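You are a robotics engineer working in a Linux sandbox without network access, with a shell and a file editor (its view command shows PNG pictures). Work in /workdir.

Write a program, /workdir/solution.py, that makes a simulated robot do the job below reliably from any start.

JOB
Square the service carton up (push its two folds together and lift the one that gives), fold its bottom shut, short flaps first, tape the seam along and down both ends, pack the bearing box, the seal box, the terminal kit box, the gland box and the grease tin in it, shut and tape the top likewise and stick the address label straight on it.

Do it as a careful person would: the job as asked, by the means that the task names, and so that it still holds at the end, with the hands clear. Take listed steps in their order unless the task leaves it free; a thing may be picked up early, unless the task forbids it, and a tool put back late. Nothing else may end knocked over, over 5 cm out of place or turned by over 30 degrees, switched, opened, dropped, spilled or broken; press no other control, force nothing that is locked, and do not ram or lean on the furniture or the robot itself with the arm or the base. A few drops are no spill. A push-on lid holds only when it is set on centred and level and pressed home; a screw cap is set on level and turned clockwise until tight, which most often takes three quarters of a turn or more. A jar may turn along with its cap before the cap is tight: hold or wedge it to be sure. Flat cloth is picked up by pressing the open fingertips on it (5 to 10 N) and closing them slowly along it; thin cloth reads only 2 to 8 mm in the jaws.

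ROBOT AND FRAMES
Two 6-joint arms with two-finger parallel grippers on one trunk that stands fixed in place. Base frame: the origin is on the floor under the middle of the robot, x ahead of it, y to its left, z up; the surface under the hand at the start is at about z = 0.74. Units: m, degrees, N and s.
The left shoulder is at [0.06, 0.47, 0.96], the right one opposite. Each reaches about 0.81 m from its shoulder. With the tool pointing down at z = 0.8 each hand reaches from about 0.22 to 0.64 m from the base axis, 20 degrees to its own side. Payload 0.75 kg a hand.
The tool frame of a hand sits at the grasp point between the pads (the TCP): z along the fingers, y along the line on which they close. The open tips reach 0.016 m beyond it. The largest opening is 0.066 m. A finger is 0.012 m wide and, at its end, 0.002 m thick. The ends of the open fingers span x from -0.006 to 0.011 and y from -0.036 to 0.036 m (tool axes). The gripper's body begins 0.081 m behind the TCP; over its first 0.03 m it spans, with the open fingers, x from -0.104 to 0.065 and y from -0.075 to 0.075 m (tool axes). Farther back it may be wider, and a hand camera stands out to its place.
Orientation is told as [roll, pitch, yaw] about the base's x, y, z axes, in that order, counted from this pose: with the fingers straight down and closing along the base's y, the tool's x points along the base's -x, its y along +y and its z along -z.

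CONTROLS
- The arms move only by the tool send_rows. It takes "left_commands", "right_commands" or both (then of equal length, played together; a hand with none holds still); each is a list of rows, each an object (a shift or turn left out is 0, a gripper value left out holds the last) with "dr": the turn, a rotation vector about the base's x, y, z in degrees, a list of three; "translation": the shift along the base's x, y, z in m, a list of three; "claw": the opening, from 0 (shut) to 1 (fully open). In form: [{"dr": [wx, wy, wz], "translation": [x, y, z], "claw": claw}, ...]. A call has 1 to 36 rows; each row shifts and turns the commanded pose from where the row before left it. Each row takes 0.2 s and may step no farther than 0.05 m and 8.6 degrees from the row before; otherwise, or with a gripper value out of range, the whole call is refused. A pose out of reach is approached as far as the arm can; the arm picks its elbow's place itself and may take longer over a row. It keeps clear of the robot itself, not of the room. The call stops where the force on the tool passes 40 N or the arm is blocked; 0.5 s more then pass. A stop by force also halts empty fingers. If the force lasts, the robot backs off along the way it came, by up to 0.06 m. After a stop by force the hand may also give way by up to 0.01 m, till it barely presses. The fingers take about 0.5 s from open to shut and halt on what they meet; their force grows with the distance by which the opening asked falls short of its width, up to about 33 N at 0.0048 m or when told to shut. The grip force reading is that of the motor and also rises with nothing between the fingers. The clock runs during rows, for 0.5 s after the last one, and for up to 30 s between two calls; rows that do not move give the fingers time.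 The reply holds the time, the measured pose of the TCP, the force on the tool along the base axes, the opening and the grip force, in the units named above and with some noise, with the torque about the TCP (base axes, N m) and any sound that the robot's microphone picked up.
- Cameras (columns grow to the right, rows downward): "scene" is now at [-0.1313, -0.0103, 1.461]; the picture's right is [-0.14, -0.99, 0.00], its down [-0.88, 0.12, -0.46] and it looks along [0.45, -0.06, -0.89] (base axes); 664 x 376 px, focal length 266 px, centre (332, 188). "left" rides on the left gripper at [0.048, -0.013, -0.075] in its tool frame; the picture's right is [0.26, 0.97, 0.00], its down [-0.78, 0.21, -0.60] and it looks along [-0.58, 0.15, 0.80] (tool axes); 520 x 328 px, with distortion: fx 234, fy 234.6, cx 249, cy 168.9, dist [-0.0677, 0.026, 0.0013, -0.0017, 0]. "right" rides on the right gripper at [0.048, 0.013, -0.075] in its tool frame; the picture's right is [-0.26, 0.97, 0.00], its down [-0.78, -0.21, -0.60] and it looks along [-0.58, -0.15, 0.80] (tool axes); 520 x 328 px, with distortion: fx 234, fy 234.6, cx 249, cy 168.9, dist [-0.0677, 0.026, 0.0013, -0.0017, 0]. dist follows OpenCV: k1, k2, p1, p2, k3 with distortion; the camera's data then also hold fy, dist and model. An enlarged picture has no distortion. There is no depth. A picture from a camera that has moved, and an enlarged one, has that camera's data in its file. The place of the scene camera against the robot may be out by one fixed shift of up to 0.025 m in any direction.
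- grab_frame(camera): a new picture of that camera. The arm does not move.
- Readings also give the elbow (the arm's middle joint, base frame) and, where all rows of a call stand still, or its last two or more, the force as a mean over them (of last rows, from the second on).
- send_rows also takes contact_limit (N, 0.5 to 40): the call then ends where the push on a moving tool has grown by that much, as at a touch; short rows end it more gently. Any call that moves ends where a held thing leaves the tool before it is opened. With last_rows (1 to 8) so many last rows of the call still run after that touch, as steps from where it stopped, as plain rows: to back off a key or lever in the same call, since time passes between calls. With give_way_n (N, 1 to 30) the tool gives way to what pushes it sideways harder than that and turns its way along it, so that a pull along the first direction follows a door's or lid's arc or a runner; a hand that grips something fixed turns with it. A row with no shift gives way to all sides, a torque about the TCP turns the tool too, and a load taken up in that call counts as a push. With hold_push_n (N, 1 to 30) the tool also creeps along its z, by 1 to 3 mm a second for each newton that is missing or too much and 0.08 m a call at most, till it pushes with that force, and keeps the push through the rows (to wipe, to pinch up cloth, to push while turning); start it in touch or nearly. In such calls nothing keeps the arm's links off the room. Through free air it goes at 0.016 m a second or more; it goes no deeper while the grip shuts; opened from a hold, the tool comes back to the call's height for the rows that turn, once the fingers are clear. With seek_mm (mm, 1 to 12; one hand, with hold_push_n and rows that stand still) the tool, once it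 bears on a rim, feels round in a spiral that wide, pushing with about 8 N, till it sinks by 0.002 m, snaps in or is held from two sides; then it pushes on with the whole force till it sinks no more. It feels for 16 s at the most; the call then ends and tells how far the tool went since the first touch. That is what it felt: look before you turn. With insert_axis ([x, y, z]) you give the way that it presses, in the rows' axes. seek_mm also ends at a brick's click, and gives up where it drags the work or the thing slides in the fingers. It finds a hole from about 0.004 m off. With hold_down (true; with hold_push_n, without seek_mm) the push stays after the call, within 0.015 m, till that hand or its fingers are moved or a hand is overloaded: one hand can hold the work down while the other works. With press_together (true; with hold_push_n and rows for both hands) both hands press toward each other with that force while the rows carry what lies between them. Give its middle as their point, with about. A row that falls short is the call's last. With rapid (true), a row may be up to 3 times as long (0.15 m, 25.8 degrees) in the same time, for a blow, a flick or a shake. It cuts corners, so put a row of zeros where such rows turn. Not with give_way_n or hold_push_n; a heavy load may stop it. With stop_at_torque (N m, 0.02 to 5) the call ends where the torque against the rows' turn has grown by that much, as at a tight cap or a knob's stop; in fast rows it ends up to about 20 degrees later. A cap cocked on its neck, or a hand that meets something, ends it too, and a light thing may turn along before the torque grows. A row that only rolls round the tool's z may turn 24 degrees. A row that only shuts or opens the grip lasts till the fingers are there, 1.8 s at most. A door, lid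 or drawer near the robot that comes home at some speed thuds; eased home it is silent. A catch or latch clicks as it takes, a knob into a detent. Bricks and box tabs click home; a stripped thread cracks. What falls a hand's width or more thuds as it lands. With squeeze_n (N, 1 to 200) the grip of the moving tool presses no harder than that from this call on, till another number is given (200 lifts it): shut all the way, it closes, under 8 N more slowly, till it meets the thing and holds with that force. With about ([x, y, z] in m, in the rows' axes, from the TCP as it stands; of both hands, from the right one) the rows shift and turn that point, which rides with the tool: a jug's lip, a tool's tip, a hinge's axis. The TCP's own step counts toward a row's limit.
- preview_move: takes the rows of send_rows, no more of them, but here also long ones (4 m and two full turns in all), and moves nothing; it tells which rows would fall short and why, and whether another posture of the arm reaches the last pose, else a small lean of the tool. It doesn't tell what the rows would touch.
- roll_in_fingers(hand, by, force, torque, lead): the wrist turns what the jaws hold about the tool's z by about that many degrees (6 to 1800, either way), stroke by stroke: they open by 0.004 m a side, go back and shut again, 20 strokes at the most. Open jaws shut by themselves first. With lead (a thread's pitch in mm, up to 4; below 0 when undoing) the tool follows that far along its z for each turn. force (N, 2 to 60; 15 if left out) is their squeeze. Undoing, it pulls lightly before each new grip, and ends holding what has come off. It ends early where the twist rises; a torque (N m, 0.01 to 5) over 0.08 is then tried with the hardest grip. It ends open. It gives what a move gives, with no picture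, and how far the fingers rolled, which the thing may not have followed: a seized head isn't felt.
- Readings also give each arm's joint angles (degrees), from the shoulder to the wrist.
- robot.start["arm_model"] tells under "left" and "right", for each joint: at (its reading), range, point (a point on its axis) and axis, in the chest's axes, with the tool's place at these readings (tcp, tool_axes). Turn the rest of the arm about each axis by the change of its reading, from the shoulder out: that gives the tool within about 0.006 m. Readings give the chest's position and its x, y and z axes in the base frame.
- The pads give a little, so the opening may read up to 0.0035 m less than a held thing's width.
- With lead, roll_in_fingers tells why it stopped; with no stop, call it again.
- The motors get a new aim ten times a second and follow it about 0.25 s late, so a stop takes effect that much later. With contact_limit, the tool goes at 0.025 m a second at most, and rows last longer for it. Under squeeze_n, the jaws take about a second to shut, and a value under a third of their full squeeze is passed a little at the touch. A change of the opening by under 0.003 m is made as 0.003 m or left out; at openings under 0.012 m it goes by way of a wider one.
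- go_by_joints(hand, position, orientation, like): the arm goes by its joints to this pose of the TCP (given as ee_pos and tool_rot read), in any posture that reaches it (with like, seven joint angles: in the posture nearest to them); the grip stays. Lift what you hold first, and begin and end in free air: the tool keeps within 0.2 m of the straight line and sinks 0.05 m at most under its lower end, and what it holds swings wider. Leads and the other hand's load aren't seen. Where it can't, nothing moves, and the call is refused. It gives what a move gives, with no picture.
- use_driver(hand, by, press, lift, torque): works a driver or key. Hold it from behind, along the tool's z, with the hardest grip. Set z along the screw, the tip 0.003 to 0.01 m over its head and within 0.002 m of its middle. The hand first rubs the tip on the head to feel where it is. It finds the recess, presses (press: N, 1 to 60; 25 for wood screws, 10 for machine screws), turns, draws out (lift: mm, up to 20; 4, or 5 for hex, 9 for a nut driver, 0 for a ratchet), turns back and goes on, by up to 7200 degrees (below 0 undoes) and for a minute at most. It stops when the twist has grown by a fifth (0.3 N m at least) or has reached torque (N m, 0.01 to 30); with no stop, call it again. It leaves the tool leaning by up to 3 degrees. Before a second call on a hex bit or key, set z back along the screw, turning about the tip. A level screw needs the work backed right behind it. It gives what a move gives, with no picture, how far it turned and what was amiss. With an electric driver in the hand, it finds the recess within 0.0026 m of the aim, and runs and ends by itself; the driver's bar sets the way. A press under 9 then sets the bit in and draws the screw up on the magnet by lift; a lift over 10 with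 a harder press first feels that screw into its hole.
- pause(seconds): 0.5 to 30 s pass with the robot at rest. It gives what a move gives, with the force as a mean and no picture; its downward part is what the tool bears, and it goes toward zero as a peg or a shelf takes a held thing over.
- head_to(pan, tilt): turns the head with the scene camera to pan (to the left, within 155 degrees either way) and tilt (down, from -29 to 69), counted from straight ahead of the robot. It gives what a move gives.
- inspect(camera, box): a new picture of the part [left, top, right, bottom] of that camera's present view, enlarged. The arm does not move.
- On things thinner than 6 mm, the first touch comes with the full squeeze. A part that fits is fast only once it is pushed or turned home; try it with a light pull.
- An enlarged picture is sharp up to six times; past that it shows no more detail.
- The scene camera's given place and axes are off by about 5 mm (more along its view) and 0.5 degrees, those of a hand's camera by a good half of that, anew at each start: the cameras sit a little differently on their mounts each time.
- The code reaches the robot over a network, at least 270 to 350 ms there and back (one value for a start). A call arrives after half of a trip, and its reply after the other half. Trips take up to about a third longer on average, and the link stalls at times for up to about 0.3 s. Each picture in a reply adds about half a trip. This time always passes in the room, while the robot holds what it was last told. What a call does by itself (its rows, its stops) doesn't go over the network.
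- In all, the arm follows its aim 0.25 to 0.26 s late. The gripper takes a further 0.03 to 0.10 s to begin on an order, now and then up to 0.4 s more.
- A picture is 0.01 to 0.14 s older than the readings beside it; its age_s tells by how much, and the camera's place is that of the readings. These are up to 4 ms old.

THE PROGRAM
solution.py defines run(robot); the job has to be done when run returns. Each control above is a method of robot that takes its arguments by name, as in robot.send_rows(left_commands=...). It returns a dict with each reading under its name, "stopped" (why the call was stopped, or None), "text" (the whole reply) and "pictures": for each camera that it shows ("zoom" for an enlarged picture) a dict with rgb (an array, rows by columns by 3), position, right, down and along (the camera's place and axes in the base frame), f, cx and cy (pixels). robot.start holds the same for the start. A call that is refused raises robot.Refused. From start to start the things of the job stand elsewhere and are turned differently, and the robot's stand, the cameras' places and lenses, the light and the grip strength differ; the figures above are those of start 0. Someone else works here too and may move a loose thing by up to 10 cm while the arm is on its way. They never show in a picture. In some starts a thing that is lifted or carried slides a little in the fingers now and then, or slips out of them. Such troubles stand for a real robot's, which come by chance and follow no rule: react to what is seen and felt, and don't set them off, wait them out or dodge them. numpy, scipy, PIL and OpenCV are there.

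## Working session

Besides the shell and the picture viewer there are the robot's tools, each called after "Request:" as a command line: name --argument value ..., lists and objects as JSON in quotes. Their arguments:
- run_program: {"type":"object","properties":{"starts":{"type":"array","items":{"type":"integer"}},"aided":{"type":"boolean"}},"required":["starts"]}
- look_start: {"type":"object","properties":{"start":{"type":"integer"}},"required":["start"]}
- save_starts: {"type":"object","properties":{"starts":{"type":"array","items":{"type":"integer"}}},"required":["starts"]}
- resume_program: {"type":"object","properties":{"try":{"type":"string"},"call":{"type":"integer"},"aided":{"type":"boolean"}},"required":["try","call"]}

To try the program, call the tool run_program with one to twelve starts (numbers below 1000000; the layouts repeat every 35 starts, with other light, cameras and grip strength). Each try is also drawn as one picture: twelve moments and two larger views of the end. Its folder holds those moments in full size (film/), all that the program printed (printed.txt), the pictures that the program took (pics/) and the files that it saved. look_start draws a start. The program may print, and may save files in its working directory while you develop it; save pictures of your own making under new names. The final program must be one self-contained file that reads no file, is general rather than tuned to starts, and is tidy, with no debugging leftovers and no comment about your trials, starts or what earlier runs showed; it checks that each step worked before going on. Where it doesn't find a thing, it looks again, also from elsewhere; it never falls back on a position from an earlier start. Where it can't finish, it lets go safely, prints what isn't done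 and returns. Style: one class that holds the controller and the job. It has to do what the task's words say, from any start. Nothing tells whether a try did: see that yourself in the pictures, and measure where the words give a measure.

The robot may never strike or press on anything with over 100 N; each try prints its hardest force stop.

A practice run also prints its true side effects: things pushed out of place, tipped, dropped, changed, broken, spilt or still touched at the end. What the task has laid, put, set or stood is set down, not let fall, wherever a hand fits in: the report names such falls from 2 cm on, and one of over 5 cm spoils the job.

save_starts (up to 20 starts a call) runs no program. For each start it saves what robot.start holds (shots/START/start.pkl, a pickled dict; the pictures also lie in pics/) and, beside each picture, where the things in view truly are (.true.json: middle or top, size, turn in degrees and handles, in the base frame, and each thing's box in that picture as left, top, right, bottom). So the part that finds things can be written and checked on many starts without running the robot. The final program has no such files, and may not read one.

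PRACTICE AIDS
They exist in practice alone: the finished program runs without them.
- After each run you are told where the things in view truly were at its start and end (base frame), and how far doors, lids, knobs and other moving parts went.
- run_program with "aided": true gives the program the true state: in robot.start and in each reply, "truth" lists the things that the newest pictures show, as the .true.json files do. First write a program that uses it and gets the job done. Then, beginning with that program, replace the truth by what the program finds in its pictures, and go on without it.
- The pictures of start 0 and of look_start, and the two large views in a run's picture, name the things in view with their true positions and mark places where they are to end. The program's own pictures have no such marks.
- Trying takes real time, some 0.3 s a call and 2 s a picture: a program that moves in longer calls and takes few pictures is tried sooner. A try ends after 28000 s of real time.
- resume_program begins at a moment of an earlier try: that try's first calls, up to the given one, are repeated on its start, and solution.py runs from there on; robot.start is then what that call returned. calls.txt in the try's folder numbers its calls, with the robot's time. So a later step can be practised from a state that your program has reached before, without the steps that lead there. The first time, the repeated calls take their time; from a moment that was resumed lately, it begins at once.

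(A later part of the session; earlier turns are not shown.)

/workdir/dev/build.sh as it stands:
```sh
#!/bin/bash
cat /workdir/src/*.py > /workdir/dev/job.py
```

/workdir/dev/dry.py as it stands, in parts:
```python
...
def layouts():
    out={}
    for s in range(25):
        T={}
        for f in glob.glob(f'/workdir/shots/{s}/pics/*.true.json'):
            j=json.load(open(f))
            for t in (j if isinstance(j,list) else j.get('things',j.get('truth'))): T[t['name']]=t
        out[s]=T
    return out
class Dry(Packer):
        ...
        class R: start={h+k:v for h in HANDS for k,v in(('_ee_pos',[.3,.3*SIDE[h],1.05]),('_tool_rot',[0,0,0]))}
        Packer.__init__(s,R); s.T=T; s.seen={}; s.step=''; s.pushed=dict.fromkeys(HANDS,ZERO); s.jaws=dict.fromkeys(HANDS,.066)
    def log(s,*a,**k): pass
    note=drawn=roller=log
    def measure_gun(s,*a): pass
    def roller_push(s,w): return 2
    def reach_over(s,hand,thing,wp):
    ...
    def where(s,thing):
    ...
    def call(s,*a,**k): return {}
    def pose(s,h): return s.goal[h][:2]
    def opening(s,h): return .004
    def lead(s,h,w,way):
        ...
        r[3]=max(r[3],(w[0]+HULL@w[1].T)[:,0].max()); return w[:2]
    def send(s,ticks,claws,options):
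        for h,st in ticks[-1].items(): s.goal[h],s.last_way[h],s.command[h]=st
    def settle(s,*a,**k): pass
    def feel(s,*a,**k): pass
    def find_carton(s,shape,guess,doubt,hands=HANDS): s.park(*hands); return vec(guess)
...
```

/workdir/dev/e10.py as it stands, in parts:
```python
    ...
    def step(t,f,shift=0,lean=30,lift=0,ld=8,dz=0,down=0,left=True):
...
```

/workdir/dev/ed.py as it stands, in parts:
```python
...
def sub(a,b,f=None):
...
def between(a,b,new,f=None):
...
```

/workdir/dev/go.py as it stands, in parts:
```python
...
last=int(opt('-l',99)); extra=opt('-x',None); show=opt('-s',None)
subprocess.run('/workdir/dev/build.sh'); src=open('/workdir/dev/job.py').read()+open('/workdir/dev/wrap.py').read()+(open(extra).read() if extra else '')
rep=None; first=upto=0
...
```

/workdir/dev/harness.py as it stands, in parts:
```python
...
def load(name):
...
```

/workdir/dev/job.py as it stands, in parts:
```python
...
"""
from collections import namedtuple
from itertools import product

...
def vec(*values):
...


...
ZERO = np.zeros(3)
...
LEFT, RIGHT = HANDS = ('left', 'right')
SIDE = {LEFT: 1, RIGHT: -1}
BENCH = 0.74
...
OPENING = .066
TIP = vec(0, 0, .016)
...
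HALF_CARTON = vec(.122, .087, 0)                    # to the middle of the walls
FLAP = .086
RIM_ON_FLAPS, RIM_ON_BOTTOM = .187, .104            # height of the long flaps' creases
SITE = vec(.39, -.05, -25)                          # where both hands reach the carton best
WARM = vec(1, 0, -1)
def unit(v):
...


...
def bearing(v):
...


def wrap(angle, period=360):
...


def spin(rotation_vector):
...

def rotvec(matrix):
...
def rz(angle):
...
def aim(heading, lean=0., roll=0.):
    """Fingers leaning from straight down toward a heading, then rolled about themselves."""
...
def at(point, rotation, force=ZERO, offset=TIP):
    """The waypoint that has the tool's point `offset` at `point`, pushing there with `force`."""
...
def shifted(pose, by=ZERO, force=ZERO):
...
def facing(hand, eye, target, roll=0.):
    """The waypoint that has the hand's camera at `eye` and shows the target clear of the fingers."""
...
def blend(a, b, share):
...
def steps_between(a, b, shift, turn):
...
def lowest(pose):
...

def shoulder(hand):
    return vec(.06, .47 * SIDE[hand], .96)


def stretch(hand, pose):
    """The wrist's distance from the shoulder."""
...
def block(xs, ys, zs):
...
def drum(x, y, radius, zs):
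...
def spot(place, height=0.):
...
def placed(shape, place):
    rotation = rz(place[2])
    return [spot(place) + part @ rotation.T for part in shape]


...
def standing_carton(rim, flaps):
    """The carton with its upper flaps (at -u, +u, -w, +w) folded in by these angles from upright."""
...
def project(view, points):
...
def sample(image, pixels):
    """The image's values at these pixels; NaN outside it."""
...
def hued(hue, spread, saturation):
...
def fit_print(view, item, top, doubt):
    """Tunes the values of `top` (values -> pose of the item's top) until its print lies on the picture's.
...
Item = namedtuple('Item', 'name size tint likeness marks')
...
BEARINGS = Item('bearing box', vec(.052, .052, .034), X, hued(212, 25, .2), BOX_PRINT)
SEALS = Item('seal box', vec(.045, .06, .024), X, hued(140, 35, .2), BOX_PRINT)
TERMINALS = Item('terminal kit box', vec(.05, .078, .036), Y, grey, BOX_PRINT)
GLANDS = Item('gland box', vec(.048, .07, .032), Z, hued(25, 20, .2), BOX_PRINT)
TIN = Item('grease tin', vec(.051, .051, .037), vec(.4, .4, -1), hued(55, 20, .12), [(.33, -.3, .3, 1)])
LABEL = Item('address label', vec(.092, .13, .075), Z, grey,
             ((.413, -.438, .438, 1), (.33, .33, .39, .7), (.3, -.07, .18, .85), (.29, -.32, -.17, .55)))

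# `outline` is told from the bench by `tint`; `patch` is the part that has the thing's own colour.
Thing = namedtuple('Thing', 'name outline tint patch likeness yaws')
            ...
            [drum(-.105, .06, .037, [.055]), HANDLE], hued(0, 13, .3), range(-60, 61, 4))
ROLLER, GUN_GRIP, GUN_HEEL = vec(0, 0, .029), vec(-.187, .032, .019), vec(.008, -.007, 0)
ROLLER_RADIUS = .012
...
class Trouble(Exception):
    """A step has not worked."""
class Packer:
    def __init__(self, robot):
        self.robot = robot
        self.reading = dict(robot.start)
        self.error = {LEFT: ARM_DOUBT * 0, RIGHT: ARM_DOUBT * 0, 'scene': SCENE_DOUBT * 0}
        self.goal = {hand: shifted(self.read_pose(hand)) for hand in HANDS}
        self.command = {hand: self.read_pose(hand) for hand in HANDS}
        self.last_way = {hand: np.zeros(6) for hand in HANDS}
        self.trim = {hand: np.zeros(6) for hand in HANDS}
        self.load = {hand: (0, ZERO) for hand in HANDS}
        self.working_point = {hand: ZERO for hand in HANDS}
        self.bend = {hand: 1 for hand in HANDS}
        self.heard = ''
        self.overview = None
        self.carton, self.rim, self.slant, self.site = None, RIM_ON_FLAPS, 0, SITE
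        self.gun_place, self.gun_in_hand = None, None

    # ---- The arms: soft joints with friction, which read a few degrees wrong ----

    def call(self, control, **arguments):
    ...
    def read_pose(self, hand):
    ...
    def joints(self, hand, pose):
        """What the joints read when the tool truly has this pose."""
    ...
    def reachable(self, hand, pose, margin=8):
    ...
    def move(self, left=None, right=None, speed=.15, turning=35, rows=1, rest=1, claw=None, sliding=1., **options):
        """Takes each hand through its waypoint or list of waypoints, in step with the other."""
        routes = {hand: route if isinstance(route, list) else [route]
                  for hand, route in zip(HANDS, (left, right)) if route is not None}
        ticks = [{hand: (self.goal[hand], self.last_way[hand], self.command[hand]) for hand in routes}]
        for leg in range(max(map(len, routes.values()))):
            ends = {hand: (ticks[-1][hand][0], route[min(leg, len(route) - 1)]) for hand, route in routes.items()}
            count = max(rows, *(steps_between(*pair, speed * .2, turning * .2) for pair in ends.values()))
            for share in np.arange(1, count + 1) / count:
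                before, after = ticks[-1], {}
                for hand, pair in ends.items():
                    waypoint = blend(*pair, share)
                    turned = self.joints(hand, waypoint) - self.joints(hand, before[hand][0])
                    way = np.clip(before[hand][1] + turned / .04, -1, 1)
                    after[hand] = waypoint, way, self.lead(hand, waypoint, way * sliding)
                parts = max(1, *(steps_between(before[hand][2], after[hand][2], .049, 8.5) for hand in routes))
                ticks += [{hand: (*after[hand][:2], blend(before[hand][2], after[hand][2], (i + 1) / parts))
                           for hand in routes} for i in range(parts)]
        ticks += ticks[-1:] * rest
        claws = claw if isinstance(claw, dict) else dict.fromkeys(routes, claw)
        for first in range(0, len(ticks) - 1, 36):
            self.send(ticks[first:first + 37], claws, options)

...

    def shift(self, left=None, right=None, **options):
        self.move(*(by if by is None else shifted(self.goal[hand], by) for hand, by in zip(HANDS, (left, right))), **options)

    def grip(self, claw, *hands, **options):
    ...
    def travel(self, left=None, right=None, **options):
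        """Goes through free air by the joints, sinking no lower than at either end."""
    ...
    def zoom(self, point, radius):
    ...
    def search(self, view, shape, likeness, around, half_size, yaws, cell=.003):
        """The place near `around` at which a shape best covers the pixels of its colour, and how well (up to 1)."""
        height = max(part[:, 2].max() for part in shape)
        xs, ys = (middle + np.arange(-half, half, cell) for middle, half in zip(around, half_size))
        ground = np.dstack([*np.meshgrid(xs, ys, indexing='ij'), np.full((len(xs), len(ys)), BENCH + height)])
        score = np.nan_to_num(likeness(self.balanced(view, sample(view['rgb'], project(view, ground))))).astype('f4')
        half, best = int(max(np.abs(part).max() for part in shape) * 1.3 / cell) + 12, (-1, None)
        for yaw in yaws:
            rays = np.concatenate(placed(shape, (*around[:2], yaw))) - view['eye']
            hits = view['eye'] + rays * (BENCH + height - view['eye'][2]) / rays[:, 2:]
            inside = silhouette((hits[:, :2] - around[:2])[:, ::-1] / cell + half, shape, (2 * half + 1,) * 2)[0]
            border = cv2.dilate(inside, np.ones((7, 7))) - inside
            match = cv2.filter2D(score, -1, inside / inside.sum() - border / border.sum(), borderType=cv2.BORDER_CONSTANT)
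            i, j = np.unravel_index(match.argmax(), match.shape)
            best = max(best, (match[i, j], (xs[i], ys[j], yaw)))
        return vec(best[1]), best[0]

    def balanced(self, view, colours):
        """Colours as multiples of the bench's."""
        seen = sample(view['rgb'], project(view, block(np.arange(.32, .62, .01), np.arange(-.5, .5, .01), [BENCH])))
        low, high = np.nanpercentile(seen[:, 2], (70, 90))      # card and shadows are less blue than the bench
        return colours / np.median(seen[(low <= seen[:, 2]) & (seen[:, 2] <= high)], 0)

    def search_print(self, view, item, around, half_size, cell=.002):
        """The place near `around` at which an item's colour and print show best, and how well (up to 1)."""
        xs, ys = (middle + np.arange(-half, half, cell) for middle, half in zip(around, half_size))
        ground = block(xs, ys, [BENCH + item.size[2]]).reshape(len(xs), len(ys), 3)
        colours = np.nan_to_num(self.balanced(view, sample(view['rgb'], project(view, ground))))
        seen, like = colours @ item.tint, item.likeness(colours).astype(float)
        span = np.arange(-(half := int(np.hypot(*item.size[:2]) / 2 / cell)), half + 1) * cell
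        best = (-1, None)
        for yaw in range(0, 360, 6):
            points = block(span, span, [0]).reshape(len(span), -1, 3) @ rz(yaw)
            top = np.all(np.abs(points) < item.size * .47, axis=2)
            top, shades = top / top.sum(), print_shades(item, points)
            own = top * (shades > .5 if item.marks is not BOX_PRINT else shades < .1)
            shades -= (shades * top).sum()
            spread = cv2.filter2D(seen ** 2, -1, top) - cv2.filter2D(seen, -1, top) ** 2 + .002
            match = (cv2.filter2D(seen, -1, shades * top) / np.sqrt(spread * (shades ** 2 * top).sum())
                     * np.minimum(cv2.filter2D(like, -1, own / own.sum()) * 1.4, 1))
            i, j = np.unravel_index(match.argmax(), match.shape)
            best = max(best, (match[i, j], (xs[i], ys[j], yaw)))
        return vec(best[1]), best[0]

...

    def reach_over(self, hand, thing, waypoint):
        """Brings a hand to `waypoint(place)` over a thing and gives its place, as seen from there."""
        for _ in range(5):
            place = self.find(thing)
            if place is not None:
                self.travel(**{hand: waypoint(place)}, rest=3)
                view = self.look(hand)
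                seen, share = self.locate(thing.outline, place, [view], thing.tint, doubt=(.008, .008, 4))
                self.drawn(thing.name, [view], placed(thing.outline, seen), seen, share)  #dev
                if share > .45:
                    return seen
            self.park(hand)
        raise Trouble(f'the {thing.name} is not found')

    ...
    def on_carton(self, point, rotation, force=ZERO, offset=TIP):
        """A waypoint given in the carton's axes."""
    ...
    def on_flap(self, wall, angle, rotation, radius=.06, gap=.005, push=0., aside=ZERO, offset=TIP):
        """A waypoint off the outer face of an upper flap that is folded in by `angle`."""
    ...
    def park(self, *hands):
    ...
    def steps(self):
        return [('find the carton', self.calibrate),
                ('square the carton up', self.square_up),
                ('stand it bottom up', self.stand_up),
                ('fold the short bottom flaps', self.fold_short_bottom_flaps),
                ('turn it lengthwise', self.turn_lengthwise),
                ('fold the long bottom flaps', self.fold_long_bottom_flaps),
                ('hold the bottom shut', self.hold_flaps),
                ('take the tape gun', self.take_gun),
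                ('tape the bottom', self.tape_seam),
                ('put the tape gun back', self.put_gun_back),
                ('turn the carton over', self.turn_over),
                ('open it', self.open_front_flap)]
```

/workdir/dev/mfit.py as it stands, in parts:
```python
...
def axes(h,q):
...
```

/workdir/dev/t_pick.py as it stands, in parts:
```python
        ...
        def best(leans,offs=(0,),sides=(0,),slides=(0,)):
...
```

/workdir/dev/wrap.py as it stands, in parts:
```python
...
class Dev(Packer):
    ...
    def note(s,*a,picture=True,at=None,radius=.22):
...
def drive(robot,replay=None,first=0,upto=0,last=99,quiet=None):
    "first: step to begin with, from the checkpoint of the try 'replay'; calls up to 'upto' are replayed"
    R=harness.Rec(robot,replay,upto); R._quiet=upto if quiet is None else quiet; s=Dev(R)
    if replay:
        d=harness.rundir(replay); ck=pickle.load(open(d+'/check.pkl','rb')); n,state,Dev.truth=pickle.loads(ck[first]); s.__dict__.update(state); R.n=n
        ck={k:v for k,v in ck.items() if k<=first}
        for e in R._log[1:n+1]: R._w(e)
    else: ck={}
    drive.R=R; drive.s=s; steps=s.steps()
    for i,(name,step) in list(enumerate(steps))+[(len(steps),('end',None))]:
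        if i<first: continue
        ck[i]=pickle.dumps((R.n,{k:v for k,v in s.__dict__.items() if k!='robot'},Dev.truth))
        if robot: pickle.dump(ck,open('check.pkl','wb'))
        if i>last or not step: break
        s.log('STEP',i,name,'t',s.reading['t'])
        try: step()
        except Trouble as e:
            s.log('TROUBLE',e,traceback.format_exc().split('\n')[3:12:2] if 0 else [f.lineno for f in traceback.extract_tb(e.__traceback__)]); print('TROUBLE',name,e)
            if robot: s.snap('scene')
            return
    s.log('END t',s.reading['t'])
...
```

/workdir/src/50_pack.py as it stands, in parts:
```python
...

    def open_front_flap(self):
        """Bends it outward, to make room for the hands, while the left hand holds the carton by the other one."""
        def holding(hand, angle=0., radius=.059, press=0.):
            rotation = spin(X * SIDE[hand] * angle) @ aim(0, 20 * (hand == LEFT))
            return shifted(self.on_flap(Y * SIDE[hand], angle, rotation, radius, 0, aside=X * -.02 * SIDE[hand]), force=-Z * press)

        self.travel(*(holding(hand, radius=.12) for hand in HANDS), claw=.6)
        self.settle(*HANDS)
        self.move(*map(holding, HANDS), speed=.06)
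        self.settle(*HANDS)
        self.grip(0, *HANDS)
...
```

```bash
cd /workdir; PYTHONPATH=dev python3 - <<'E'
from ed import *
between("        ticks = [{hand: (self.goal[hand], self.last_way[hand], self.command[hand]) for hand in routes}]","    def shift(self",'''        ticks = [{hand: (self.goal[hand], self.last_way[hand]) for hand in routes}]
        for leg in range(max(map(len, routes.values()))):
            ends = {hand: (ticks[-1][hand][0], route[min(leg, len(route) - 1)]) for hand, route in routes.items()}
            count = max(rows, *(steps_between(*pair, speed * .2, turning * .2) for pair in ends.values()))
            for share in np.arange(1, count + 1) / count:
                before, after = ticks[-1], {}
                for hand, pair in ends.items():
                    waypoint = blend(*pair, share)
                    turned = self.joints(hand, waypoint) - self.joints(hand, before[hand][0])
                    way = np.clip(before[hand][1] + turned / .04, -1, 1)
                    after[hand] = waypoint, way, self.lead(hand, waypoint, way * sliding)
                ticks.append(after)
        self.send(ticks[1:] + ticks[-1:] * rest, claw if isinstance(claw, dict) else dict.fromkeys(routes, claw), options)

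    def send(self, ticks, claws, options, retries=2):
        """Plays the ticks' commands. Far out, the joints' friction can pass for a blow: such a stop is played through."""
        rows, tick_of_row, last = {hand: [] for hand in ticks[0]}, [], dict(self.command)
        for index, tick in enumerate(ticks):
            parts = max(1, *(steps_between(last[hand], tick[hand][2], .049, 8.5) for hand in tick))
            tick_of_row += [index] * parts
            for hand, (_, _, command) in tick.items():
                rows[hand] += [{'translation': ((command[0] - last[hand][0]) / parts).tolist(),
                                'dr': (rotvec(command[1] @ last[hand][1].T) / parts).tolist(),
                                **({} if claws.get(hand) is None else {'claw': float(claws[hand])})}] * parts
                last[hand] = command
        for first in range(0, len(tick_of_row), 36):
            reply = self.call('send_rows', **{hand + '_commands': rows[hand][first:first + 36] for hand in rows}, **options)
            stop = reply['stopped'] or 'out of reach' * ('out of reach' in reply['text'])
            if stop:
                held = {hand: (self.goal[hand], self.last_way[hand], self.command[hand]) for hand in HANDS}
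                self.command = {hand: self.read_pose(hand) for hand in HANDS}
                blow = re.search(r'row (\\d+) \\((left|right) hand\\): the force', stop)
                if blow and retries and stretch(blow[2], self.read_pose(blow[2])) > .5:
                    rest = ticks[tick_of_row[first + int(blow[1]) - 1]:]
                    return self.send([{**held, **tick} for tick in rest], claws, options, retries - 1)
                self.goal = {hand: shifted(self.pose(hand)) for hand in HANDS}
                self.trim = {hand: np.zeros(6) for hand in HANDS}
                raise Trouble(f'a move was cut short ({stop})')
        for hand, state in ticks[-1].items():
            self.goal[hand], self.last_way[hand], self.command[hand] = state

''')
sub('from collections import namedtuple\n','import re\nfrom collections import namedtuple\n')
between("        seen = sample(view['rgb'], project(view, block(np.arange(.32","    def search_print",'''        seen = sample(view['rgb'], project(view, block(np.arange(.32, .62, .01), np.arange(-.5, .5, .01), [BENCH])))
        seen = seen[seen.max(1) > np.nanmedian(seen.max(1)) / 2]
        tinge = np.ptp(seen, axis=1) / seen.max(1)
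        return colours / np.median(seen[tinge <= np.percentile(tinge, 40)], 0)

''')
sub('''        best = (-1, None)
        for yaw in range(0, 360, 6):''','''        candidates = []
        for yaw in range(0, 360, 6):''')
sub('''            best = max(best, (match[i, j], (xs[i], ys[j], yaw)))
        return vec(best[1]), best[0]

    def locate_print''','''            candidates.append((match[i, j], xs[i], ys[j], yaw))
        fits = [self.locate_print(view, item, vec(place)) for match, *place in sorted(candidates)[-6:] if match > .5]
        return max(fits, key=lambda fit: fit[1], default=(None, 0))

    def locate_print''')
sub('''def shoulder(hand):''','''def hand_points(opening):
    """Points all over a hand, in its tool's axes."""
    fingers = [(x * min(.006 + .32 * back, .028), side * min(opening / 2 + y, .075), .016 - back)
               for back in np.arange(0, .088, .011) for y in (0, .002 + .45 * back) for x in (-1, 1) for side in (-1, 1)]
    return np.r_[fingers, block((-.022, .022), np.linspace(-.075, .075, 7), (-.072, -.1)),
                 block([.065], (-.027, 0, .027), (-.065, -.092)), block((-.06, -.09, -.115), (-.022, .022), (-.1, -.145)),
                 block((-.04, 0, .04), (-.04, 0, .04), np.arange(-.11, -.3, -.03))]


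def clearance(points, obstacles):
    """The least distance from these points to blocks on the bench, each given by its place and size."""
    return min((np.abs((points - spot(place)) @ rz(place[2])) - size * (.5, .5, 1)).max(1).min() for place, size in obstacles)


def moved(place, x=0., y=0.):
    return place + rz(place[2]) @ vec(x, y, 0)


def shoulder(hand):''')
sub('''ROLLER, GUN_GRIP''','''SPARE_ROLL = Thing('spare roll', [drum(0, 0, .054, (0, .048))], WARM, [drum(0, 0, .054, (0, .048))], hued(30, 15, .35), [0])
ROLLER, GUN_GRIP''')
sub('''        self.gun_place, self.gun_in_hand = None, None
''','''        self.gun_place, self.gun_in_hand = None, None
        self.places, self.packed, self.in_hand = {}, [], None
        self.obstacles = {'platform': (ZERO, vec(.36, 1.6, .093))}
''')
sub('''    def reach_over(self''','''    def side_views(self, hand):
        """Pictures of a hand's side of the bench: first from the head, then from the hand."""
        self.park(hand)
        yield self.zoom(vec(.46, .3 * SIDE[hand], BENCH), .3)
        for x, y in ((.33, .15), (.58, .12), (.58, .42), (.33, .45)):
            target = vec(x, y * SIDE[hand], BENCH)
            self.travel(**{hand: facing(hand, vec(x / 2 + .14, (y / 2 + .2) * SIDE[hand], 1.1), target)}, rest=3)
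            yield self.look(hand)
        self.park(hand)

    def survey(self, hand, wanted):
        """Notes where the things still on a hand's side are, and looks on until the wanted items are among them."""
        items = [item for item in ([TIN] if hand == RIGHT else BOXES + [LABEL]) if item.name not in self.packed]
        around, found = vec(.47, .3 * SIDE[hand], 0), {}
        for count, view in enumerate(self.side_views(hand)):
            for item in items:
                place, match = (None, 0) if item.name in found else self.search_print(view, item, around, (.28, .34))
                if match > .78:
                    found[item.name] = place
                    self.obstacles[item.name] = (moved(place, y=.026), FEEDER) if item is LABEL else (place, item.size)
                self.log('  seen', item.name, match, place, self.thing(item.name))  #dev
            if count == 0 and hand == LEFT:
                place, match = self.search(view, SPARE_ROLL.patch, SPARE_ROLL.likeness, vec(.47, .52), (.2, .2), [0])
                self.log('  roll', place, match, self.thing('parcel tape roll'))  #dev
                if match > .4:
                    self.obstacles[SPARE_ROLL.name] = place, vec(.1, .1, .048)
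            if all(item.name in found for item in wanted):
                return self.places.update(found)
        raise Trouble(' and '.join(f'the {item.name}' for item in wanted if item.name not in found) + ' cannot be seen')

    def free_place(self, wanted, outline, margin, obstacles, shifts):
        """The place, near the wanted one, that keeps the outline's points this far from the obstacles."""
        def cost(place):
            gap = clearance(spot(place) + outline @ rz(place[2]).T, obstacles)
            return np.linalg.norm(place - wanted) + 2 * max(0, margin - gap) + 20 * max(0, .008 - gap)

        return min(wanted + block(*shifts, [0]), key=cost)

    def reach_over(self''')
sub('''LABEL = Item(''','''BOXES = [BEARINGS, SEALS, TERMINALS, GLANDS]
FEEDER = vec(.12, .118, .075)
LABEL = Item(''')
between("    def open_front_flap(self):",None,'''    def by_flap(self, hand, angle=0., radius=.059, press=0.):
        """The waypoint from which a hand grips the long top flap on its side."""
        rotation = spin(X * SIDE[hand] * angle) @ aim(0, 20 * (hand == LEFT))
        return shifted(self.on_flap(Y * SIDE[hand], angle, rotation, radius, 0, aside=X * -.02 * SIDE[hand]), force=-Z * press)

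    def take_long_flaps(self, front):
        self.travel(self.by_flap(LEFT, 0, .12), shifted(self.by_flap(RIGHT, front, .12), Z * abs(front) * .001), claw=.6)
        self.move(right=self.by_flap(RIGHT, front, .12))
        self.settle(*HANDS)
        self.move(self.by_flap(LEFT), self.by_flap(RIGHT, front), speed=.06)
        self.settle(*HANDS)
        self.grip(0, *HANDS)
        self.note('gripped', self.opening(LEFT), self.opening(RIGHT))  #dev

    def slide_to(self, place):
        start = self.carton
        stages = []
        for share in np.linspace(0, 1, 9)[1:]:
            self.carton = start + (place - start) * share
            stages.append([self.by_flap(hand) for hand in HANDS])
        self.move(*map(list, zip(*stages)), speed=.04, turning=15)
        self.note('slid')  #dev

    def bend_front_flap(self, angles, seconds):
        self.move(self.by_flap(LEFT, press=4), [self.by_flap(RIGHT, angle) for angle in angles], turning=20)
        self.call('pause', seconds=seconds)
        self.note('bent')  #dev

    def leave_long_flaps(self, front):
        self.move(self.by_flap(LEFT), self.by_flap(RIGHT, front), turning=20)
        self.grip(.6, *HANDS)
        self.move(self.by_flap(LEFT, 0, .12), self.by_flap(RIGHT, front, .12), speed=.1)
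        self.shift(right=Z * abs(front) * .001)

    def find_open(self):
        return self.find_carton(lambda flaps: standing_carton(self.rim, flaps), (0, 0, -42, 0), [8] * 4)

    def open_front_flap(self):
        """Slides the carton to where the left hand reaches all of it, and bends the front flap out of the hands' way."""
        self.survey(LEFT, [])
        self.survey(RIGHT, [])
        outline = block(np.linspace(-.124, .124, 9), np.linspace(-.13, .089, 8), [0])
        place = self.free_place(vec(.35, -.01, 25), outline, .025, self.obstacles.values(),
                                (np.arange(0, .05, .01), np.arange(-.05, .08, .01)))
        self.log('packing site', place)  #dev
        self.take_long_flaps(0)
        self.slide_to(place)
        self.bend_front_flap(np.arange(0, -76, -15), 10)
        self.leave_long_flaps(-45)

    def above(self, hand, waypoint):
        """Over a waypoint, high enough to clear the carton, and as much nearer to the shoulder as that takes."""
        raised = shifted(waypoint, Z * (.97 - lowest(waypoint)))
        inward = unit((shoulder(hand) - raised[0]) * (1, 1, 0))
        return next(pose for pose in (shifted(raised, inward * step / 100) for step in range(40)) if stretch(hand, pose) < .55)

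    def in_the_way(self, item):
        return [obstacle for name, obstacle in self.obstacles.items() if name != item.name] + [
            (self.carton, vec(.248, .178, .187)), (moved(self.carton, y=-.12), vec(.24, .06, .165))]

    def grasp_pose(self, item, place, grasp, back=0.):
        heading = rz(place[2] + grasp.turn)
        return at(spot(place, item.size[2] - .013 - abs(grasp.roll) * .0002) + heading @ X * grasp.slide,
                  heading @ rz(grasp.skew) @ spin(X * grasp.roll) @ aim(0, grasp.lean), offset=TIP + Z * back)

    def best_grasp(self, hand, item, leans, askew):
        """The reachable grasp with most room for the hand, and that room."""
        place, obstacles, points = self.places[item.name], self.in_the_way(item), hand_points(item.size[0] + .01)
        turns = range(90, 450, 15 if item is TIN else 90 if item is BEARINGS else 180)
        options = [(-1, 0, None)]
        for grasp in map(Grasp._make, product(turns, leans, *[(-20, 0, 20) if askew else [0]] * 2, (-.012, 0, .012) if askew else [0])):
            poses = [self.grasp_pose(item, place, grasp, back) for back in (0, .045)]
            if all(self.reachable(hand, pose) for pose in poses + [self.above(hand, poses[1])]):
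                cloud = np.concatenate([pose[0] + points @ pose[1].T for pose in poses])
                room = min(clearance(cloud, obstacles), cloud[:, 2].min() - BENCH, .01)
                strain = (abs(grasp.lean - leans[0]) / 2 + abs(grasp.skew) + 2 * abs(grasp.roll) + abs(grasp.slide) * 1000
                          + abs(self.joints(hand, poses[0])[5]) / 30)
                options.append((room - strain / 10000, room, grasp))
        return max(options)[1:]

    def pick_up(self, hand, item, grasp):
        """Gives the height at which the hand has lifted the item."""
        place, width = self.places[item.name], item.size[0]
        hover = self.grasp_pose(item, place, grasp, .045)
        self.travel(**{hand: self.above(hand, hover)}, claw=1)
        self.move(**{hand: hover}, rest=3)
        place, match = self.locate_print(self.look(hand), item, place)
        self.log('over', item.name, grasp, place, match, self.thing(item.name))  #dev
        if match < .7:
            raise Trouble(f'the {item.name} is not where it was')
        self.working_point[hand] = TIP
        self.move(**{hand: self.grasp_pose(item, place, grasp, .024)}, speed=.06,
                  claw=1 if grasp.skew or grasp.roll else min(1, (width + .012) / OPENING))
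        self.settle(hand)
        self.move(**{hand: self.grasp_pose(item, place, grasp)}, speed=.04)
        self.settle(hand, rounds=1)
        self.grip(0, hand)
        self.note('gripped', self.opening(hand), at=spot(place), radius=.1)  #dev
        if abs(self.opening(hand) - width + .001) > .005:
            raise Trouble(f'the {item.name} is not in the fingers')
        point, rotation = self.grasp_pose(item, place, grasp._replace(skew=0))[:2]
        self.in_hand = (spot(place, item.size[2]) - point) @ rotation, rotation.T @ rz(place[2])
        self.load[hand] = 1, ZERO
        self.shift(**{hand: Z * .05}, speed=.06)
        self.move(**{hand: self.above(hand, self.goal[hand])})

    def measure_held(self, hand, item):
        """Sees how the item sits in the fingers."""
        view, (point, rotation), (origin, axes) = self.look(hand), self.pose(hand), self.in_hand

        def held(values):
            return values[:3] + spin(values[3:]) @ origin, spin(values[3:]) @ axes

        values, match = fit_print(view, item, lambda values: (point + rotation @ held(values)[0], rotation @ held(values)[1]),
                                  vec(.004, .002, .003, 4, 6, 3))
        self.log('held', values, match, self.opening(hand), self.thing(item.name))  #dev
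        if match > .7:
            self.in_hand = held(values)
        elif self.opening(hand) < item.size[0] - .01:
            raise Trouble(f'the {item.name} has slipped out of the fingers')

    def set_down(self, hand, item, route):
        """Lowers the item along the route until it is borne, and lets go of it."""
        self.move(**{hand: route}, speed=.08)
        self.settle(hand)
        self.shift(**{hand: -Z * .012}, speed=.04)
        self.load[hand] = 0, ZERO
        self.feel(hand, step=.003, lag=.003)
        self.grip(min(1, (item.size[0] + .01) / OPENING), hand)
        self.note('set', at=self.goal[hand][0], radius=.12)  #dev

    def bring_nearer(self, hand, item):
        """Moves an item that the hand cannot take as it has to go into the carton to a better place."""
        room, grasp = self.best_grasp(hand, item, (20, 10, 0, 30, 40, 50), True)
        if grasp is None:
            raise Trouble(f'the {item.name} is out of reach')
        place = self.free_place(vec(.37, .33 * SIDE[hand], 0), drum(0, 0, .04, [0]), .04, self.in_the_way(item),
                                (np.arange(self.site[0] - .42, .12, .02), np.arange(-.16, .17, .02)))
        self.pick_up(hand, item, grasp)
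        rotation = aim(bearing(spot(place) - shoulder(hand)), grasp.lean)
        rotation = spin(rotation[:, :2].T[1] * 0) @ rz(bearing(spot(place) - shoulder(hand))) @ spin(X * grasp.roll / 2) @ aim(0, grasp.lean)
        over = at(spot(place, item.size[2] + .025), rotation, offset=self.in_hand[0])
        self.travel(**{hand: self.above(hand, over)})
        self.set_down(hand, item, [over])
        self.move(**{hand: [shifted(self.goal[hand], Z * .04), self.above(hand, over)]})

    def pack(self, hand, item, u, w, heading, leans):
        """Puts an item on the carton's floor, with the fingers at this heading and one of these leans."""
        def over(height, more_lean=0.):
            return self.on_carton(vec(u, w, FLOOR + item.size[2] + height), aim(heading, grasp.lean + more_lean), offset=self.in_hand[0])

        for _ in range(3):
            self.survey(hand, [item])
            room, grasp = self.best_grasp(hand, item, leans, False)
            self.log('room', room, grasp)  #dev
            if grasp and room > .003:
                break
            self.bring_nearer(hand, item)
        self.find_open()
        self.pick_up(hand, item, grasp)
        top = self.above(hand, over(.1, 8))
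        self.travel(**{hand: top}, rest=3)
        self.measure_held(hand, item)
        self.set_down(hand, item, [over(.15, 5), over(.1), over(.022)])
        self.packed.append(item.name)
        del self.obstacles[item.name]
        return [over(.1), over(.15, 5), top]

    def pack_bearings(self):
        """They go to the back, to leave room in front, and the hand can only push them there."""
        def tips(w, height, lean):
            return self.on_carton(vec(.034, w, height), aim(-90, lean))

        self.pack(LEFT, BEARINGS, .034, -.022, -90, (16, 13, 19))
        self.shift(left=Z * .028, speed=.06)
        self.move(tips(-.066, .058, 25), claw=0, speed=.06)
        self.settle(LEFT)
        self.move([tips(-.066, .027, 25), tips(-.03, .027, 16), tips(-.002, .027, 7)], speed=.03)
        self.note('pushed', self.thing(BEARINGS.name), radius=.12)  #dev
        self.move([tips(-.035, .04, 17), tips(-.04, .15, 22), self.above(LEFT, tips(-.04, .15, 28))], speed=.08)

    def pack_seals(self):
        """They are low enough for the short flap to pass over them, so the back of a finger pushes them to the end."""
        def tips(u, height):
            return self.on_carton(vec(u, -.04, height), aim(-90, 20))

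        way_out = self.pack(LEFT, SEALS, -.028, -.04, -90, (20, 17, 23))
        self.shift(left=Z * .026, speed=.06)
        self.move(tips(.036, .046), claw=1, speed=.06)
        self.settle(LEFT)
        self.move([tips(.036, .02), tips(-.03, .022)], speed=.03)
        self.note('pushed', self.thing(SEALS.name), radius=.12)  #dev
        self.move([tips(-.02, .04)] + way_out, speed=.08)

    def pack_terminals(self):
        self.move(self.pack(LEFT, TERMINALS, -.029, -.04, -90, (20, 17, 23)), speed=.08)

    def pack_glands(self):
        self.move(self.pack(LEFT, GLANDS, .034, -.044, -90, (20, 17, 23)), speed=.08)

    def pack_tin(self):
        self.move(right=self.pack(RIGHT, TIN, -.03, .04, 110, [36]), speed=.08)
''',f='/workdir/src/50_pack.py')
sub("        rotation = aim(bearing(spot(place) - shoulder(hand)), grasp.lean)\n        rotation = spin(rotation[:, :2].T[1] * 0) @ rz(","        rotation = rz(")
sub("                ('open it', self.open_front_flap)]","""                ('open it', self.open_front_flap),
                ('pack the bearing box', self.pack_bearings),
                ('pack the seal box', self.pack_seals),
                ('pack the terminal kit box', self.pack_terminals),
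                ('pack the gland box', self.pack_glands),
                ('pack the grease tin', self.pack_tin)]""")
sub("FLAP = .086\n","FLAP, FLOOR = .086, .008\n")
sub("# `outline` is told from","# Degrees and metres by which a grasp differs from one straight down across an item's middle.\nGrasp = namedtuple('Grasp', 'turn lean skew roll slide')\n\n# `outline` is told from")
sub("""    def send(s,ticks,claws,options):""","""    def survey(s,hand,wanted):
        s.park(hand)
        for it in ([TIN] if hand==RIGHT else BOXES+[LABEL]):
            if it.name in s.packed: continue
            p=s.places.setdefault(it.name,s.where(it)); s.obstacles[it.name]=(moved(p,y=.026),FEEDER) if it is LABEL else (p,it.size)
        if 'parcel tape roll' in s.T and s.T['parcel tape roll']['centre'][1]>0: s.obstacles['roll']=s.where(SPARE_ROLL._replace(name='parcel tape roll')),vec(.1,.1,.048)
    def look(s,c): return None
    def locate_print(s,v,it,p): s.item=it; return p,1
    def measure_held(s,*a): pass
    def thing(s,n): return None
    def set_down(s,hand,item,route):
        Packer.set_down(s,hand,item,route); p,R=s.goal[hand][:2]; o,A=s.in_hand; s.places[item.name]=vec(*(p+R@o)[:2],bearing((R@A)[:,0]))
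    def send(s,ticks,claws,options):""",f='/workdir/dev/dry.py')
sub("def opening(s,h): return .004","def opening(s,h): return s.item.size[0] if s.step.startswith('pack') else .004",f='/workdir/dev/dry.py')
sub("    def log(s,*a,**k): pass\n    note=drawn=roller=log","    def log(s,*a,**k):\n        if a[0] in('packing site','site') or a[0]=='room' and (not a[2] or a[1]<.004): print(' ',s.n,s.step,*a)\n    def note(s,*a,**k): pass\n    drawn=roller=note",f='/workdir/dev/dry.py')
E
time python3 dev/dry.py 11
```

```text
  1 open it packing site [ 0.35 -0.01 25.  ]
  1 pack the seal box room 0 None
  1 pack the seal box room 0 None
  1 pack the seal box room 0 NoneTraceback (most recent call last):
  File "/workdir/dev/dry.py", line 70, in <module>
    try: step()
         ~~~~^^
  File "/workdir/dev/job.py", line 1367, in pack_seals
    way_out = self.pack(LEFT, SEALS, -.028, -.04, -90, (20, 17, 23))
  File "/workdir/dev/job.py", line 1340, in pack
    self.pick_up(hand, item, grasp)
    ~~~~~~~~~~~~^^^^^^^^^^^^^^^^^^^
  File "/workdir/dev/job.py", line 1265, in pick_up
    hover = self.grasp_pose(item, place, grasp, .045)
  File "/workdir/dev/job.py", line 1243, in grasp_pose
    heading = rz(place[2] + grasp.turn)
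                            ^^^^^^^^^^
AttributeError: 'NoneType' object has no attribute 'turn'

real	0m4.910s
user	0m4.800s
sys	0m0.112s
```

```bash
cd /workdir; cat > dev/t2.py <<'E'
import sys; sys.path.insert(0,'/workdir/dev')
from dry import *
s=Dry(layouts()[1]); s.n=1; s.carton=vec(.35,-.01,25); s.survey(LEFT,[]); print(s.places)
it=SEALS
for turn in (90,270):
    g=Grasp(turn,20,0,0,0); P=[s.grasp_pose(it,s.places[it.name],g,b) for b in (0,.045)]; P.append(s.above(LEFT,P[1]))
    for p in P: print(p[0],s.joints(LEFT,p),stretch(LEFT,p),s.reachable(LEFT,p))
E
python3 dev/t2.py
```

```text
{'bearing box': array([ 0.27 ,  0.386, 71.   ]), 'seal box': array([ 0.282,  0.242, 47.   ]), 'terminal kit box': array([ 0.392,  0.251, 99.   ]), 'gland box': array([   0.41 ,    0.327, -100.   ]), 'address label': array([   0.508,    0.214, -101.   ])}
[0.286 0.238 0.766] [  45.244   30.569  110.692    0.898   58.727 -178.358] 0.3920138394772521 False
[0.297 0.228 0.808] [  45.159   26.686  106.426    0.803   66.877 -178.286] 0.40893816233856445 False
[0.297 0.228 0.985] [  45.159   10.916   92.66     0.743   96.41  -177.888] 0.45957260973840797 False
[0.278 0.246 0.766] [ 46.598  15.222 143.705 -47.947   1.656  51.316] 0.2446090995311957 False
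[0.267 0.256 0.808] [ 46.839   3.605 146.301  -7.417  10.219  10.909] 0.23199311391580402 True
[0.267 0.256 0.985] [ 46.839 -22.188 129.177  -1.642  53.063   4.595] 0.3127257071449039 True
```

```bash
cd /workdir; PYTHONPATH=dev python3 - <<'E'
from ed import *
sub('''    def pack(self, hand, item, u, w, heading, leans):
        """Puts an item on the carton's floor, with the fingers at this heading and one of these leans."""''','''    def pack(self, hand, item, u, w, heading, lean):
        """Puts an item on the carton's floor, with the fingers set so that the hand fits in, and gives the way out."""''')
sub("aim(heading, grasp.lean + more_lean)","aim(heading, lean + more_lean)")
sub("self.best_grasp(hand, item, leans, False)","self.best_grasp(hand, item, lean + vec(0, -5, 5, -10, 10), False)")
sub("-.022, -90, (16, 13, 19))","-.022, -90, 16)")
sub("SEALS, -.028, -.04, -90, (20, 17, 23))","SEALS, -.028, -.04, -90, 21)")
sub("TERMINALS, -.029, -.04, -90, (20, 17, 23))","TERMINALS, -.029, -.04, -90, 21)")
sub("GLANDS, .034, -.044, -90, (20, 17, 23))","GLANDS, .034, -.044, -90, 22)")
sub("110, [36])","110, 36)")
sub("vec(.37, .33 * SIDE[hand], 0), drum","vec(.44, .28 * SIDE[hand], 0), drum")
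sub("(np.arange(self.site[0] - .42, .12, .02), np.arange(-.16, .17, .02))","(np.arange(self.site[0] - .49, .07, .02), np.arange(-.16, .21, .02))")
sub("""            self.bring_nearer(hand, item)
        self.find_open()""","""            self.bring_nearer(hand, item)
        else:
            raise Trouble(f'there is no room to take the {item.name}')
        self.find_open()""")
E
time python3 dev/dry.py 11
```

```text
  1 open it packing site [ 0.35 -0.01 25.  ]
  3 open it packing site [ 0.37 -0.03 25.  ]
  4 open it packing site [ 0.36 -0.03 25.  ]
  4 pack the bearing box room -0.010148609746983867 Grasp(turn=180, lean=np.float64(21.0), skew=0, roll=0, slide=0)
  5 open it packing site [ 0.36 -0.03 25.  ]
  6 open it packing site [ 0.35 -0.01 25.  ]
  6 pack the terminal kit box room 0 None
  7 open it packing site [ 0.35 -0.01 25.  ]
  7 pack the terminal kit box room 0 None
  8 open it packing site [ 0.35 -0.01 25.  ]
  9 open it packing site [ 0.35 -0.01 25.  ]
  11 open it packing site [ 0.36 -0.02 25.  ]
  12 open it packing site [ 0.35 -0.01 25.  ]
  13 open it packing site [ 0.35 -0.01 25.  ]
  14 open it packing site [ 0.35 -0.02 25.  ]
  14 pack the gland box room -0.006684981230871634 Grasp(turn=90, lean=np.float64(22.0), skew=0, roll=0, slide=0)
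  15 open it packing site [ 0.35 -0.01 25.  ]
  16 open it packing site [ 0.36 -0.03 25.  ]
  18 open it packing site [ 0.35 -0.01 25.  ]
  20 open it packing site [ 0.35 -0.04 25.  ]
  21 open it packing site [ 0.35 -0.01 25.  ]
  22 open it packing site [ 0.35  0.   25.  ]
  23 open it packing site [ 0.35 -0.01 25.  ]
  24 open it packing site [ 0.35 -0.01 25.  ]
open it                         left   stretch 0.541 (20) margin 38 q-2 (3) x 0.46 (24)
open it                         right  stretch 0.551 (22) margin 21 q-2 (3) x 0.62 (3)
pack the bearing box            left   stretch 0.570 (3) margin -5 q6 (4) x 0.56 (4)
pack the bearing box            right  stretch 0.512 (3) margin 40 q5 (1) x 0.61 (3)
pack the seal box               left   stretch 0.561 (3) margin 14 q-5 (15) x 0.67 (16)
pack the seal box               right  stretch 0.437 (24) margin 40 q5 (1) x 0.38 (24)
pack the terminal kit box       left   stretch 0.564 (5) margin -5 q6 (7) x 0.65 (6)
pack the terminal kit box       right  stretch 0.437 (24) margin 40 q5 (1) x 0.38 (24)
pack the gland box              left   stretch 0.567 (3) margin 9 q-5 (1) x 0.68 (14)
pack the gland box              right  stretch 0.437 (24) margin 40 q5 (1) x 0.38 (24)
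pack the grease tin             right  stretch 0.549 (22) margin 11 q-6 (11) x 0.55 (5)
pack the grease tin             left   stretch 0.543 (14) margin 40 q-2 (3) x 0.47 (14)
real	0m48.402s
user	0m48.488s
sys	0m0.088s
```

```bash
cd /workdir; PYTHONPATH=dev python3 - <<'E'
from ed import *
sub('''            if all(self.reachable(hand, pose) for pose in poses + [self.above(hand, poses[1])]):
''','''            way = poses + [self.above(hand, poses[1])]
            if all(self.reachable(hand, pose) for pose in way) and np.ptp([self.joints(hand, pose) for pose in way], 0).max() < 80:
''')
sub("        out[s]=T\n","""        if 'service carton' not in T and 'service carton inside' in T:
            t=T['service carton inside']; T['service carton']=dict(centre=vec(t['top'])+rz(t['yaw'])@Y*.045,yaw=t['yaw'])
        out[s]=T
""",f='/workdir/dev/dry.py')
sub("""    drive.R=R; drive.s=s; steps=s.steps()""","""    drive.R=R; drive.s=s; steps=s.steps()
    s.bend={h:int(s.bend[h]) for h in HANDS}""",f='/workdir/dev/wrap.py')
E
python3 dev/go.py 085 11 398
```

```text
resume 085_start21 398
```

Request:
resume_program --try "085_start21" --call 398 --aided true

```text
start 21: the program ran to its end; ended at 1189 s after 216 calls; force stops 0; side effects: none; picture: runs/087_start21/film.png
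truly, at the start (base frame, m): service carton middle [0.44, 0.035, 0.742], turned -90.0 degrees; bearing box middle [0.418, 0.226, 0.757], turned -71.0 degrees; service carton inside top [0.395, 0.035, 0.828], turned -90.0 degrees; seal box middle [0.474, 0.336, 0.752], turned 170.0 degrees; terminal kit box middle [0.316, 0.41, 0.758], turned 76.0 degrees; gland box middle [0.322, 0.205, 0.756], turned 61.0 degrees; grease tin middle [0.32, -0.32, 0.758], turned -90.0 degrees; address label middle [0.59, 0.28, 0.815], turned -90.0 degrees; service carton front bottom flap middle [0.346, 0.035, 0.742], turned to 0.0 degrees (shut 90.0, open 0.0); service carton left bottom flap middle [0.35, 0.07, 0.749], turned to 0.0 degrees (shut 90.0, open 0.0); service carton back bottom flap middle [0.346, -0.135, 0.752], turned to 0.0 degrees (shut 90.0, open 0.0); service carton left wall middle [0.44, 0.07, 0.749], turned to 2.0 degrees (shut 90.0, open 0.0); service carton back wall middle [0.44, -0.135, 0.752], turned to 178.0 degrees (shut 90.0, open 0.0); label feeder middle [0.616, 0.28, 0.777], turned -90.0 degrees; service carton left top flap middle [0.53, 0.07, 0.749], turned to 0.0 degrees (shut 90.0, open 0.0); service carton front top flap middle [0.534, 0.035, 0.742], turned to 0.0 degrees (shut 90.0, open 0.0)
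truly, at the end (base frame, m): service carton middle [0.391, -0.085, 0.793], turned -155.0 degrees; bearing box middle [0.36, 0.036, 0.763], turned -61.0 degrees; service carton inside top [0.355, -0.006, 0.748], turned -155.0 degrees; terminal kit box middle [0.338, -0.055, 0.765], turned 27.0 degrees; gland box middle [0.397, -0.033, 0.763], turned 25.0 degrees; grease tin middle [0.31, 0.014, 0.765], turned 75.0 degrees; address label middle [0.59, 0.28, 0.815], turned -90.0 degrees; service carton back top flap middle [0.312, 0.071, 0.886], turned to -0.0 degrees (shut 90.0, open 0.0); service carton right top flap middle [0.241, -0.058, 0.883], turned to 0.0 degrees (shut 90.0, open 0.0); service carton front top flap middle [0.403, -0.11, 0.876], turned to -41.8 degrees (shut 90.0, open 0.0); service carton left top flap middle [0.462, 0.044, 0.883], turned to 0.0 degrees (shut 90.0, open 0.0); service carton back wall middle [0.312, 0.07, 0.792], turned to 92.3 degrees (shut 90.0, open 0.0); service carton right wall middle [0.241, -0.058, 0.793], turned to 87.7 degrees (shut 90.0, open 0.0); service carton back bottom flap middle [0.33, 0.031, 0.742], turned to 89.9 degrees (shut 90.0, open 0.0); service carton right bottom flap middle [0.28, -0.039, 0.746], turned to 89.7 degrees (shut 90.0, open 0.0); service carton left wall middle [0.462, 0.044, 0.793], turned to 87.7 degrees (shut 90.0, open 0.0)
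truly, parts that move: service carton front bottom flap turns from 90 (shut) to 0 (open) degrees: 0 at the start, 0 to 90 on the way, 89.9 at the end; service carton left bottom flap turns from 90 (shut) to 0 (open) degrees: 0 at the start, 0 to 92.4 on the way, 89.7 at the end; service carton back bottom flap turns from 90 (shut) to 0 (open) degrees: 0 at the start, 0 to 90.3 on the way, 89.9 at the end; service carton left wall turns from 90 (shut) to 0 (open) degrees: 2 at the start, 2 to 87.8 on the way, 87.7 at the end; service carton back wall turns from 90 (shut) to 0 (open) degrees: 178 at the start, 92.2 to 178 on the way, 92.3 at the end; service carton left top flap turns from 90 (shut) to 0 (open) degrees: 0 at the start, 0 to 0 on the way, 0 at the end; service carton front top flap turns from 90 (shut) to 0 (open) degrees: 0 at the start, -72.9 to 0.7 on the way, -41.8 at the end; service carton back top flap turns from 90 (shut) to 0 (open) degrees: 2.1 at the start, -0.7 to 2.1 on the way, -0 at the end
```

```bash
cd /workdir; grep -v "  seen\|  roll\|carton \[" runs/087_start21/dbg.txt | sed 's/bb=90 fb=90//; s/lb=90 rb=90//; s/Grasp//; s/np.float64//' | cut -c1-190; python3 dev/mont.py dev/v.png 4 0.55 $(grep -o "^\[[0-9]*\] \(set\|pushed\|gripped\)" runs/087_start21/dbg.txt >/dev/null; ls runs/087_start21/pics/*.png | sort -V | grep "zoom" | tail -20)
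```

```text
[398] STEP 11 open it t 750.9
[402] packing site [350m -10m 25]
[411] gripped 3m 2m | lag 2 -0 2; 0 0 2; | [379m -50m 840m 179 90]   rw=88
[413] slid | lag 2 1 3; 1 1 2; | [357m -8m 748m -156 90]   rw=88
[416] bent | lag 3 -0 3; -0 -2 -0; | [356m -7m 748m -155 90]  ft=-73  rw=88
[420] STEP 12 pack the bearing box t 815.2
[422] room 10m [360 16 0 0 0]
[429] over bearing box [360 16 0 0 0] [414m 227m 290] 912m [418m 226m 757m -71 0]
[436] gripped 52m | lag -0 1 -0; 1 2 2; | [355m -5m 748m -155 90]  ft=-42  rw=88
[440] held [-0m -0m 1m -67m 431m 196m] 899m 52m [389m -21m 966m -65 8]
[452] set | lag 3 -1 -2; 2 2 1; | [355m -5m 748m -155 90]  ft=-42  rw=88
[457] pushed [359m 35m 763m -57 5] | lag 1 1 -2; 2 2 1; | [355m -5m 748m -155 90]  ft=-42  rw=88
[458] STEP 13 pack the seal box t 891
[460] room 10m [90 11 0 0 0]
[467] over seal box [90 11 0 0 0] [470m 336m 170.4] 905m [474m 336m 752m 170 0]
[473] gripped 43m | lag 0 0 0; 2 2 1; | [355m -5m 748m -155 90]  ft=-42  rw=88
[477] held [-0m -0m 2m 404m 289m 654m] 853m 43m [338m -60m 974m -156 18]
[489] set | lag -1 -3 -0; 2 2 1; | [355m -5m 748m -155 90]  ft=-42  rw=88
[494] pushed [291m -84m 760m -146 0] | lag -3 -2 -1; 2 2 0; | [354m -6m 748m -155 90]  ft=-42  rw=88
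[495] STEP 14 pack the terminal kit box t 962.5
[497] room 0 None
[500] over terminal kit box [270 10 0 0 0] [311m 410m 76.2] 815m [316m 410m 758m 76 0]
[507] gripped 49m | lag -0 0 0; 3 2 0; | [354m -6m 748m -155 90]  ft=-42  rw=88
[521] set | lag 0 1 -1; 3 2 0; | [354m -6m 748m -155 90]  ft=-42  rw=88
[524] room 10m [270 21 0 0 0]
[531] over terminal kit box [270 21 0 0 0] [439m 280m 63.3] 832m [444m 278m 758m 63 0]
[538] gripped 49m | lag -0 1 -0; 3 2 0; | [354m -6m 748m -155 90]  ft=-42  rw=88
[542] held [-1m -0m 2m -279m 460m -105m] 764m 49m [339m -62m 966m 25 7]
[554] set | lag -0 -6 1; 3 2 0; | [354m -6m 748m -155 90]  ft=-42  rw=88
[555] STEP 15 pack the gland box t 1077
[557] room 10m [270 17 0 0 0]
[564] over gland box [270 17 0 0 0] [317m 205m 62] 874m [322m 206m 756m 61 0]
[568] gripped 46m | lag -0 1 0; 3 2 0; | [354m -6m 748m -155 90]  ft=-42  rw=88
[572] held [-2m -1m 2m -1101m -185m -540m] 835m 46m [400m -38m 970m 25 13]
[584] set | lag 1 -2 -0; 3 2 0; | [354m -6m 748m -155 90]  ft=-42  rw=88
[585] STEP 16 pack the grease tin t 1132.5
[587] room 10m [240 36 0 0 0]
[594] over grease tin [240 36 0 0 0] [320m -321m 90.4] 974m [320m -320m 758m -90 0]
[600] gripped 50m | lag 2 2 1; -1 -1 -0; | [354m -6m 748m -155 90]  ft=-42  rw=88
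[604] held [-1m 0m 2m 1.9 517m -34m] 914m 50m [305m 17m 966m 75 8]
[613] set | lag 3 2 0; -1 0 -1; | [355m -6m 748m -155 90]  ft=-42  rw=88
[614] END t 1189
```

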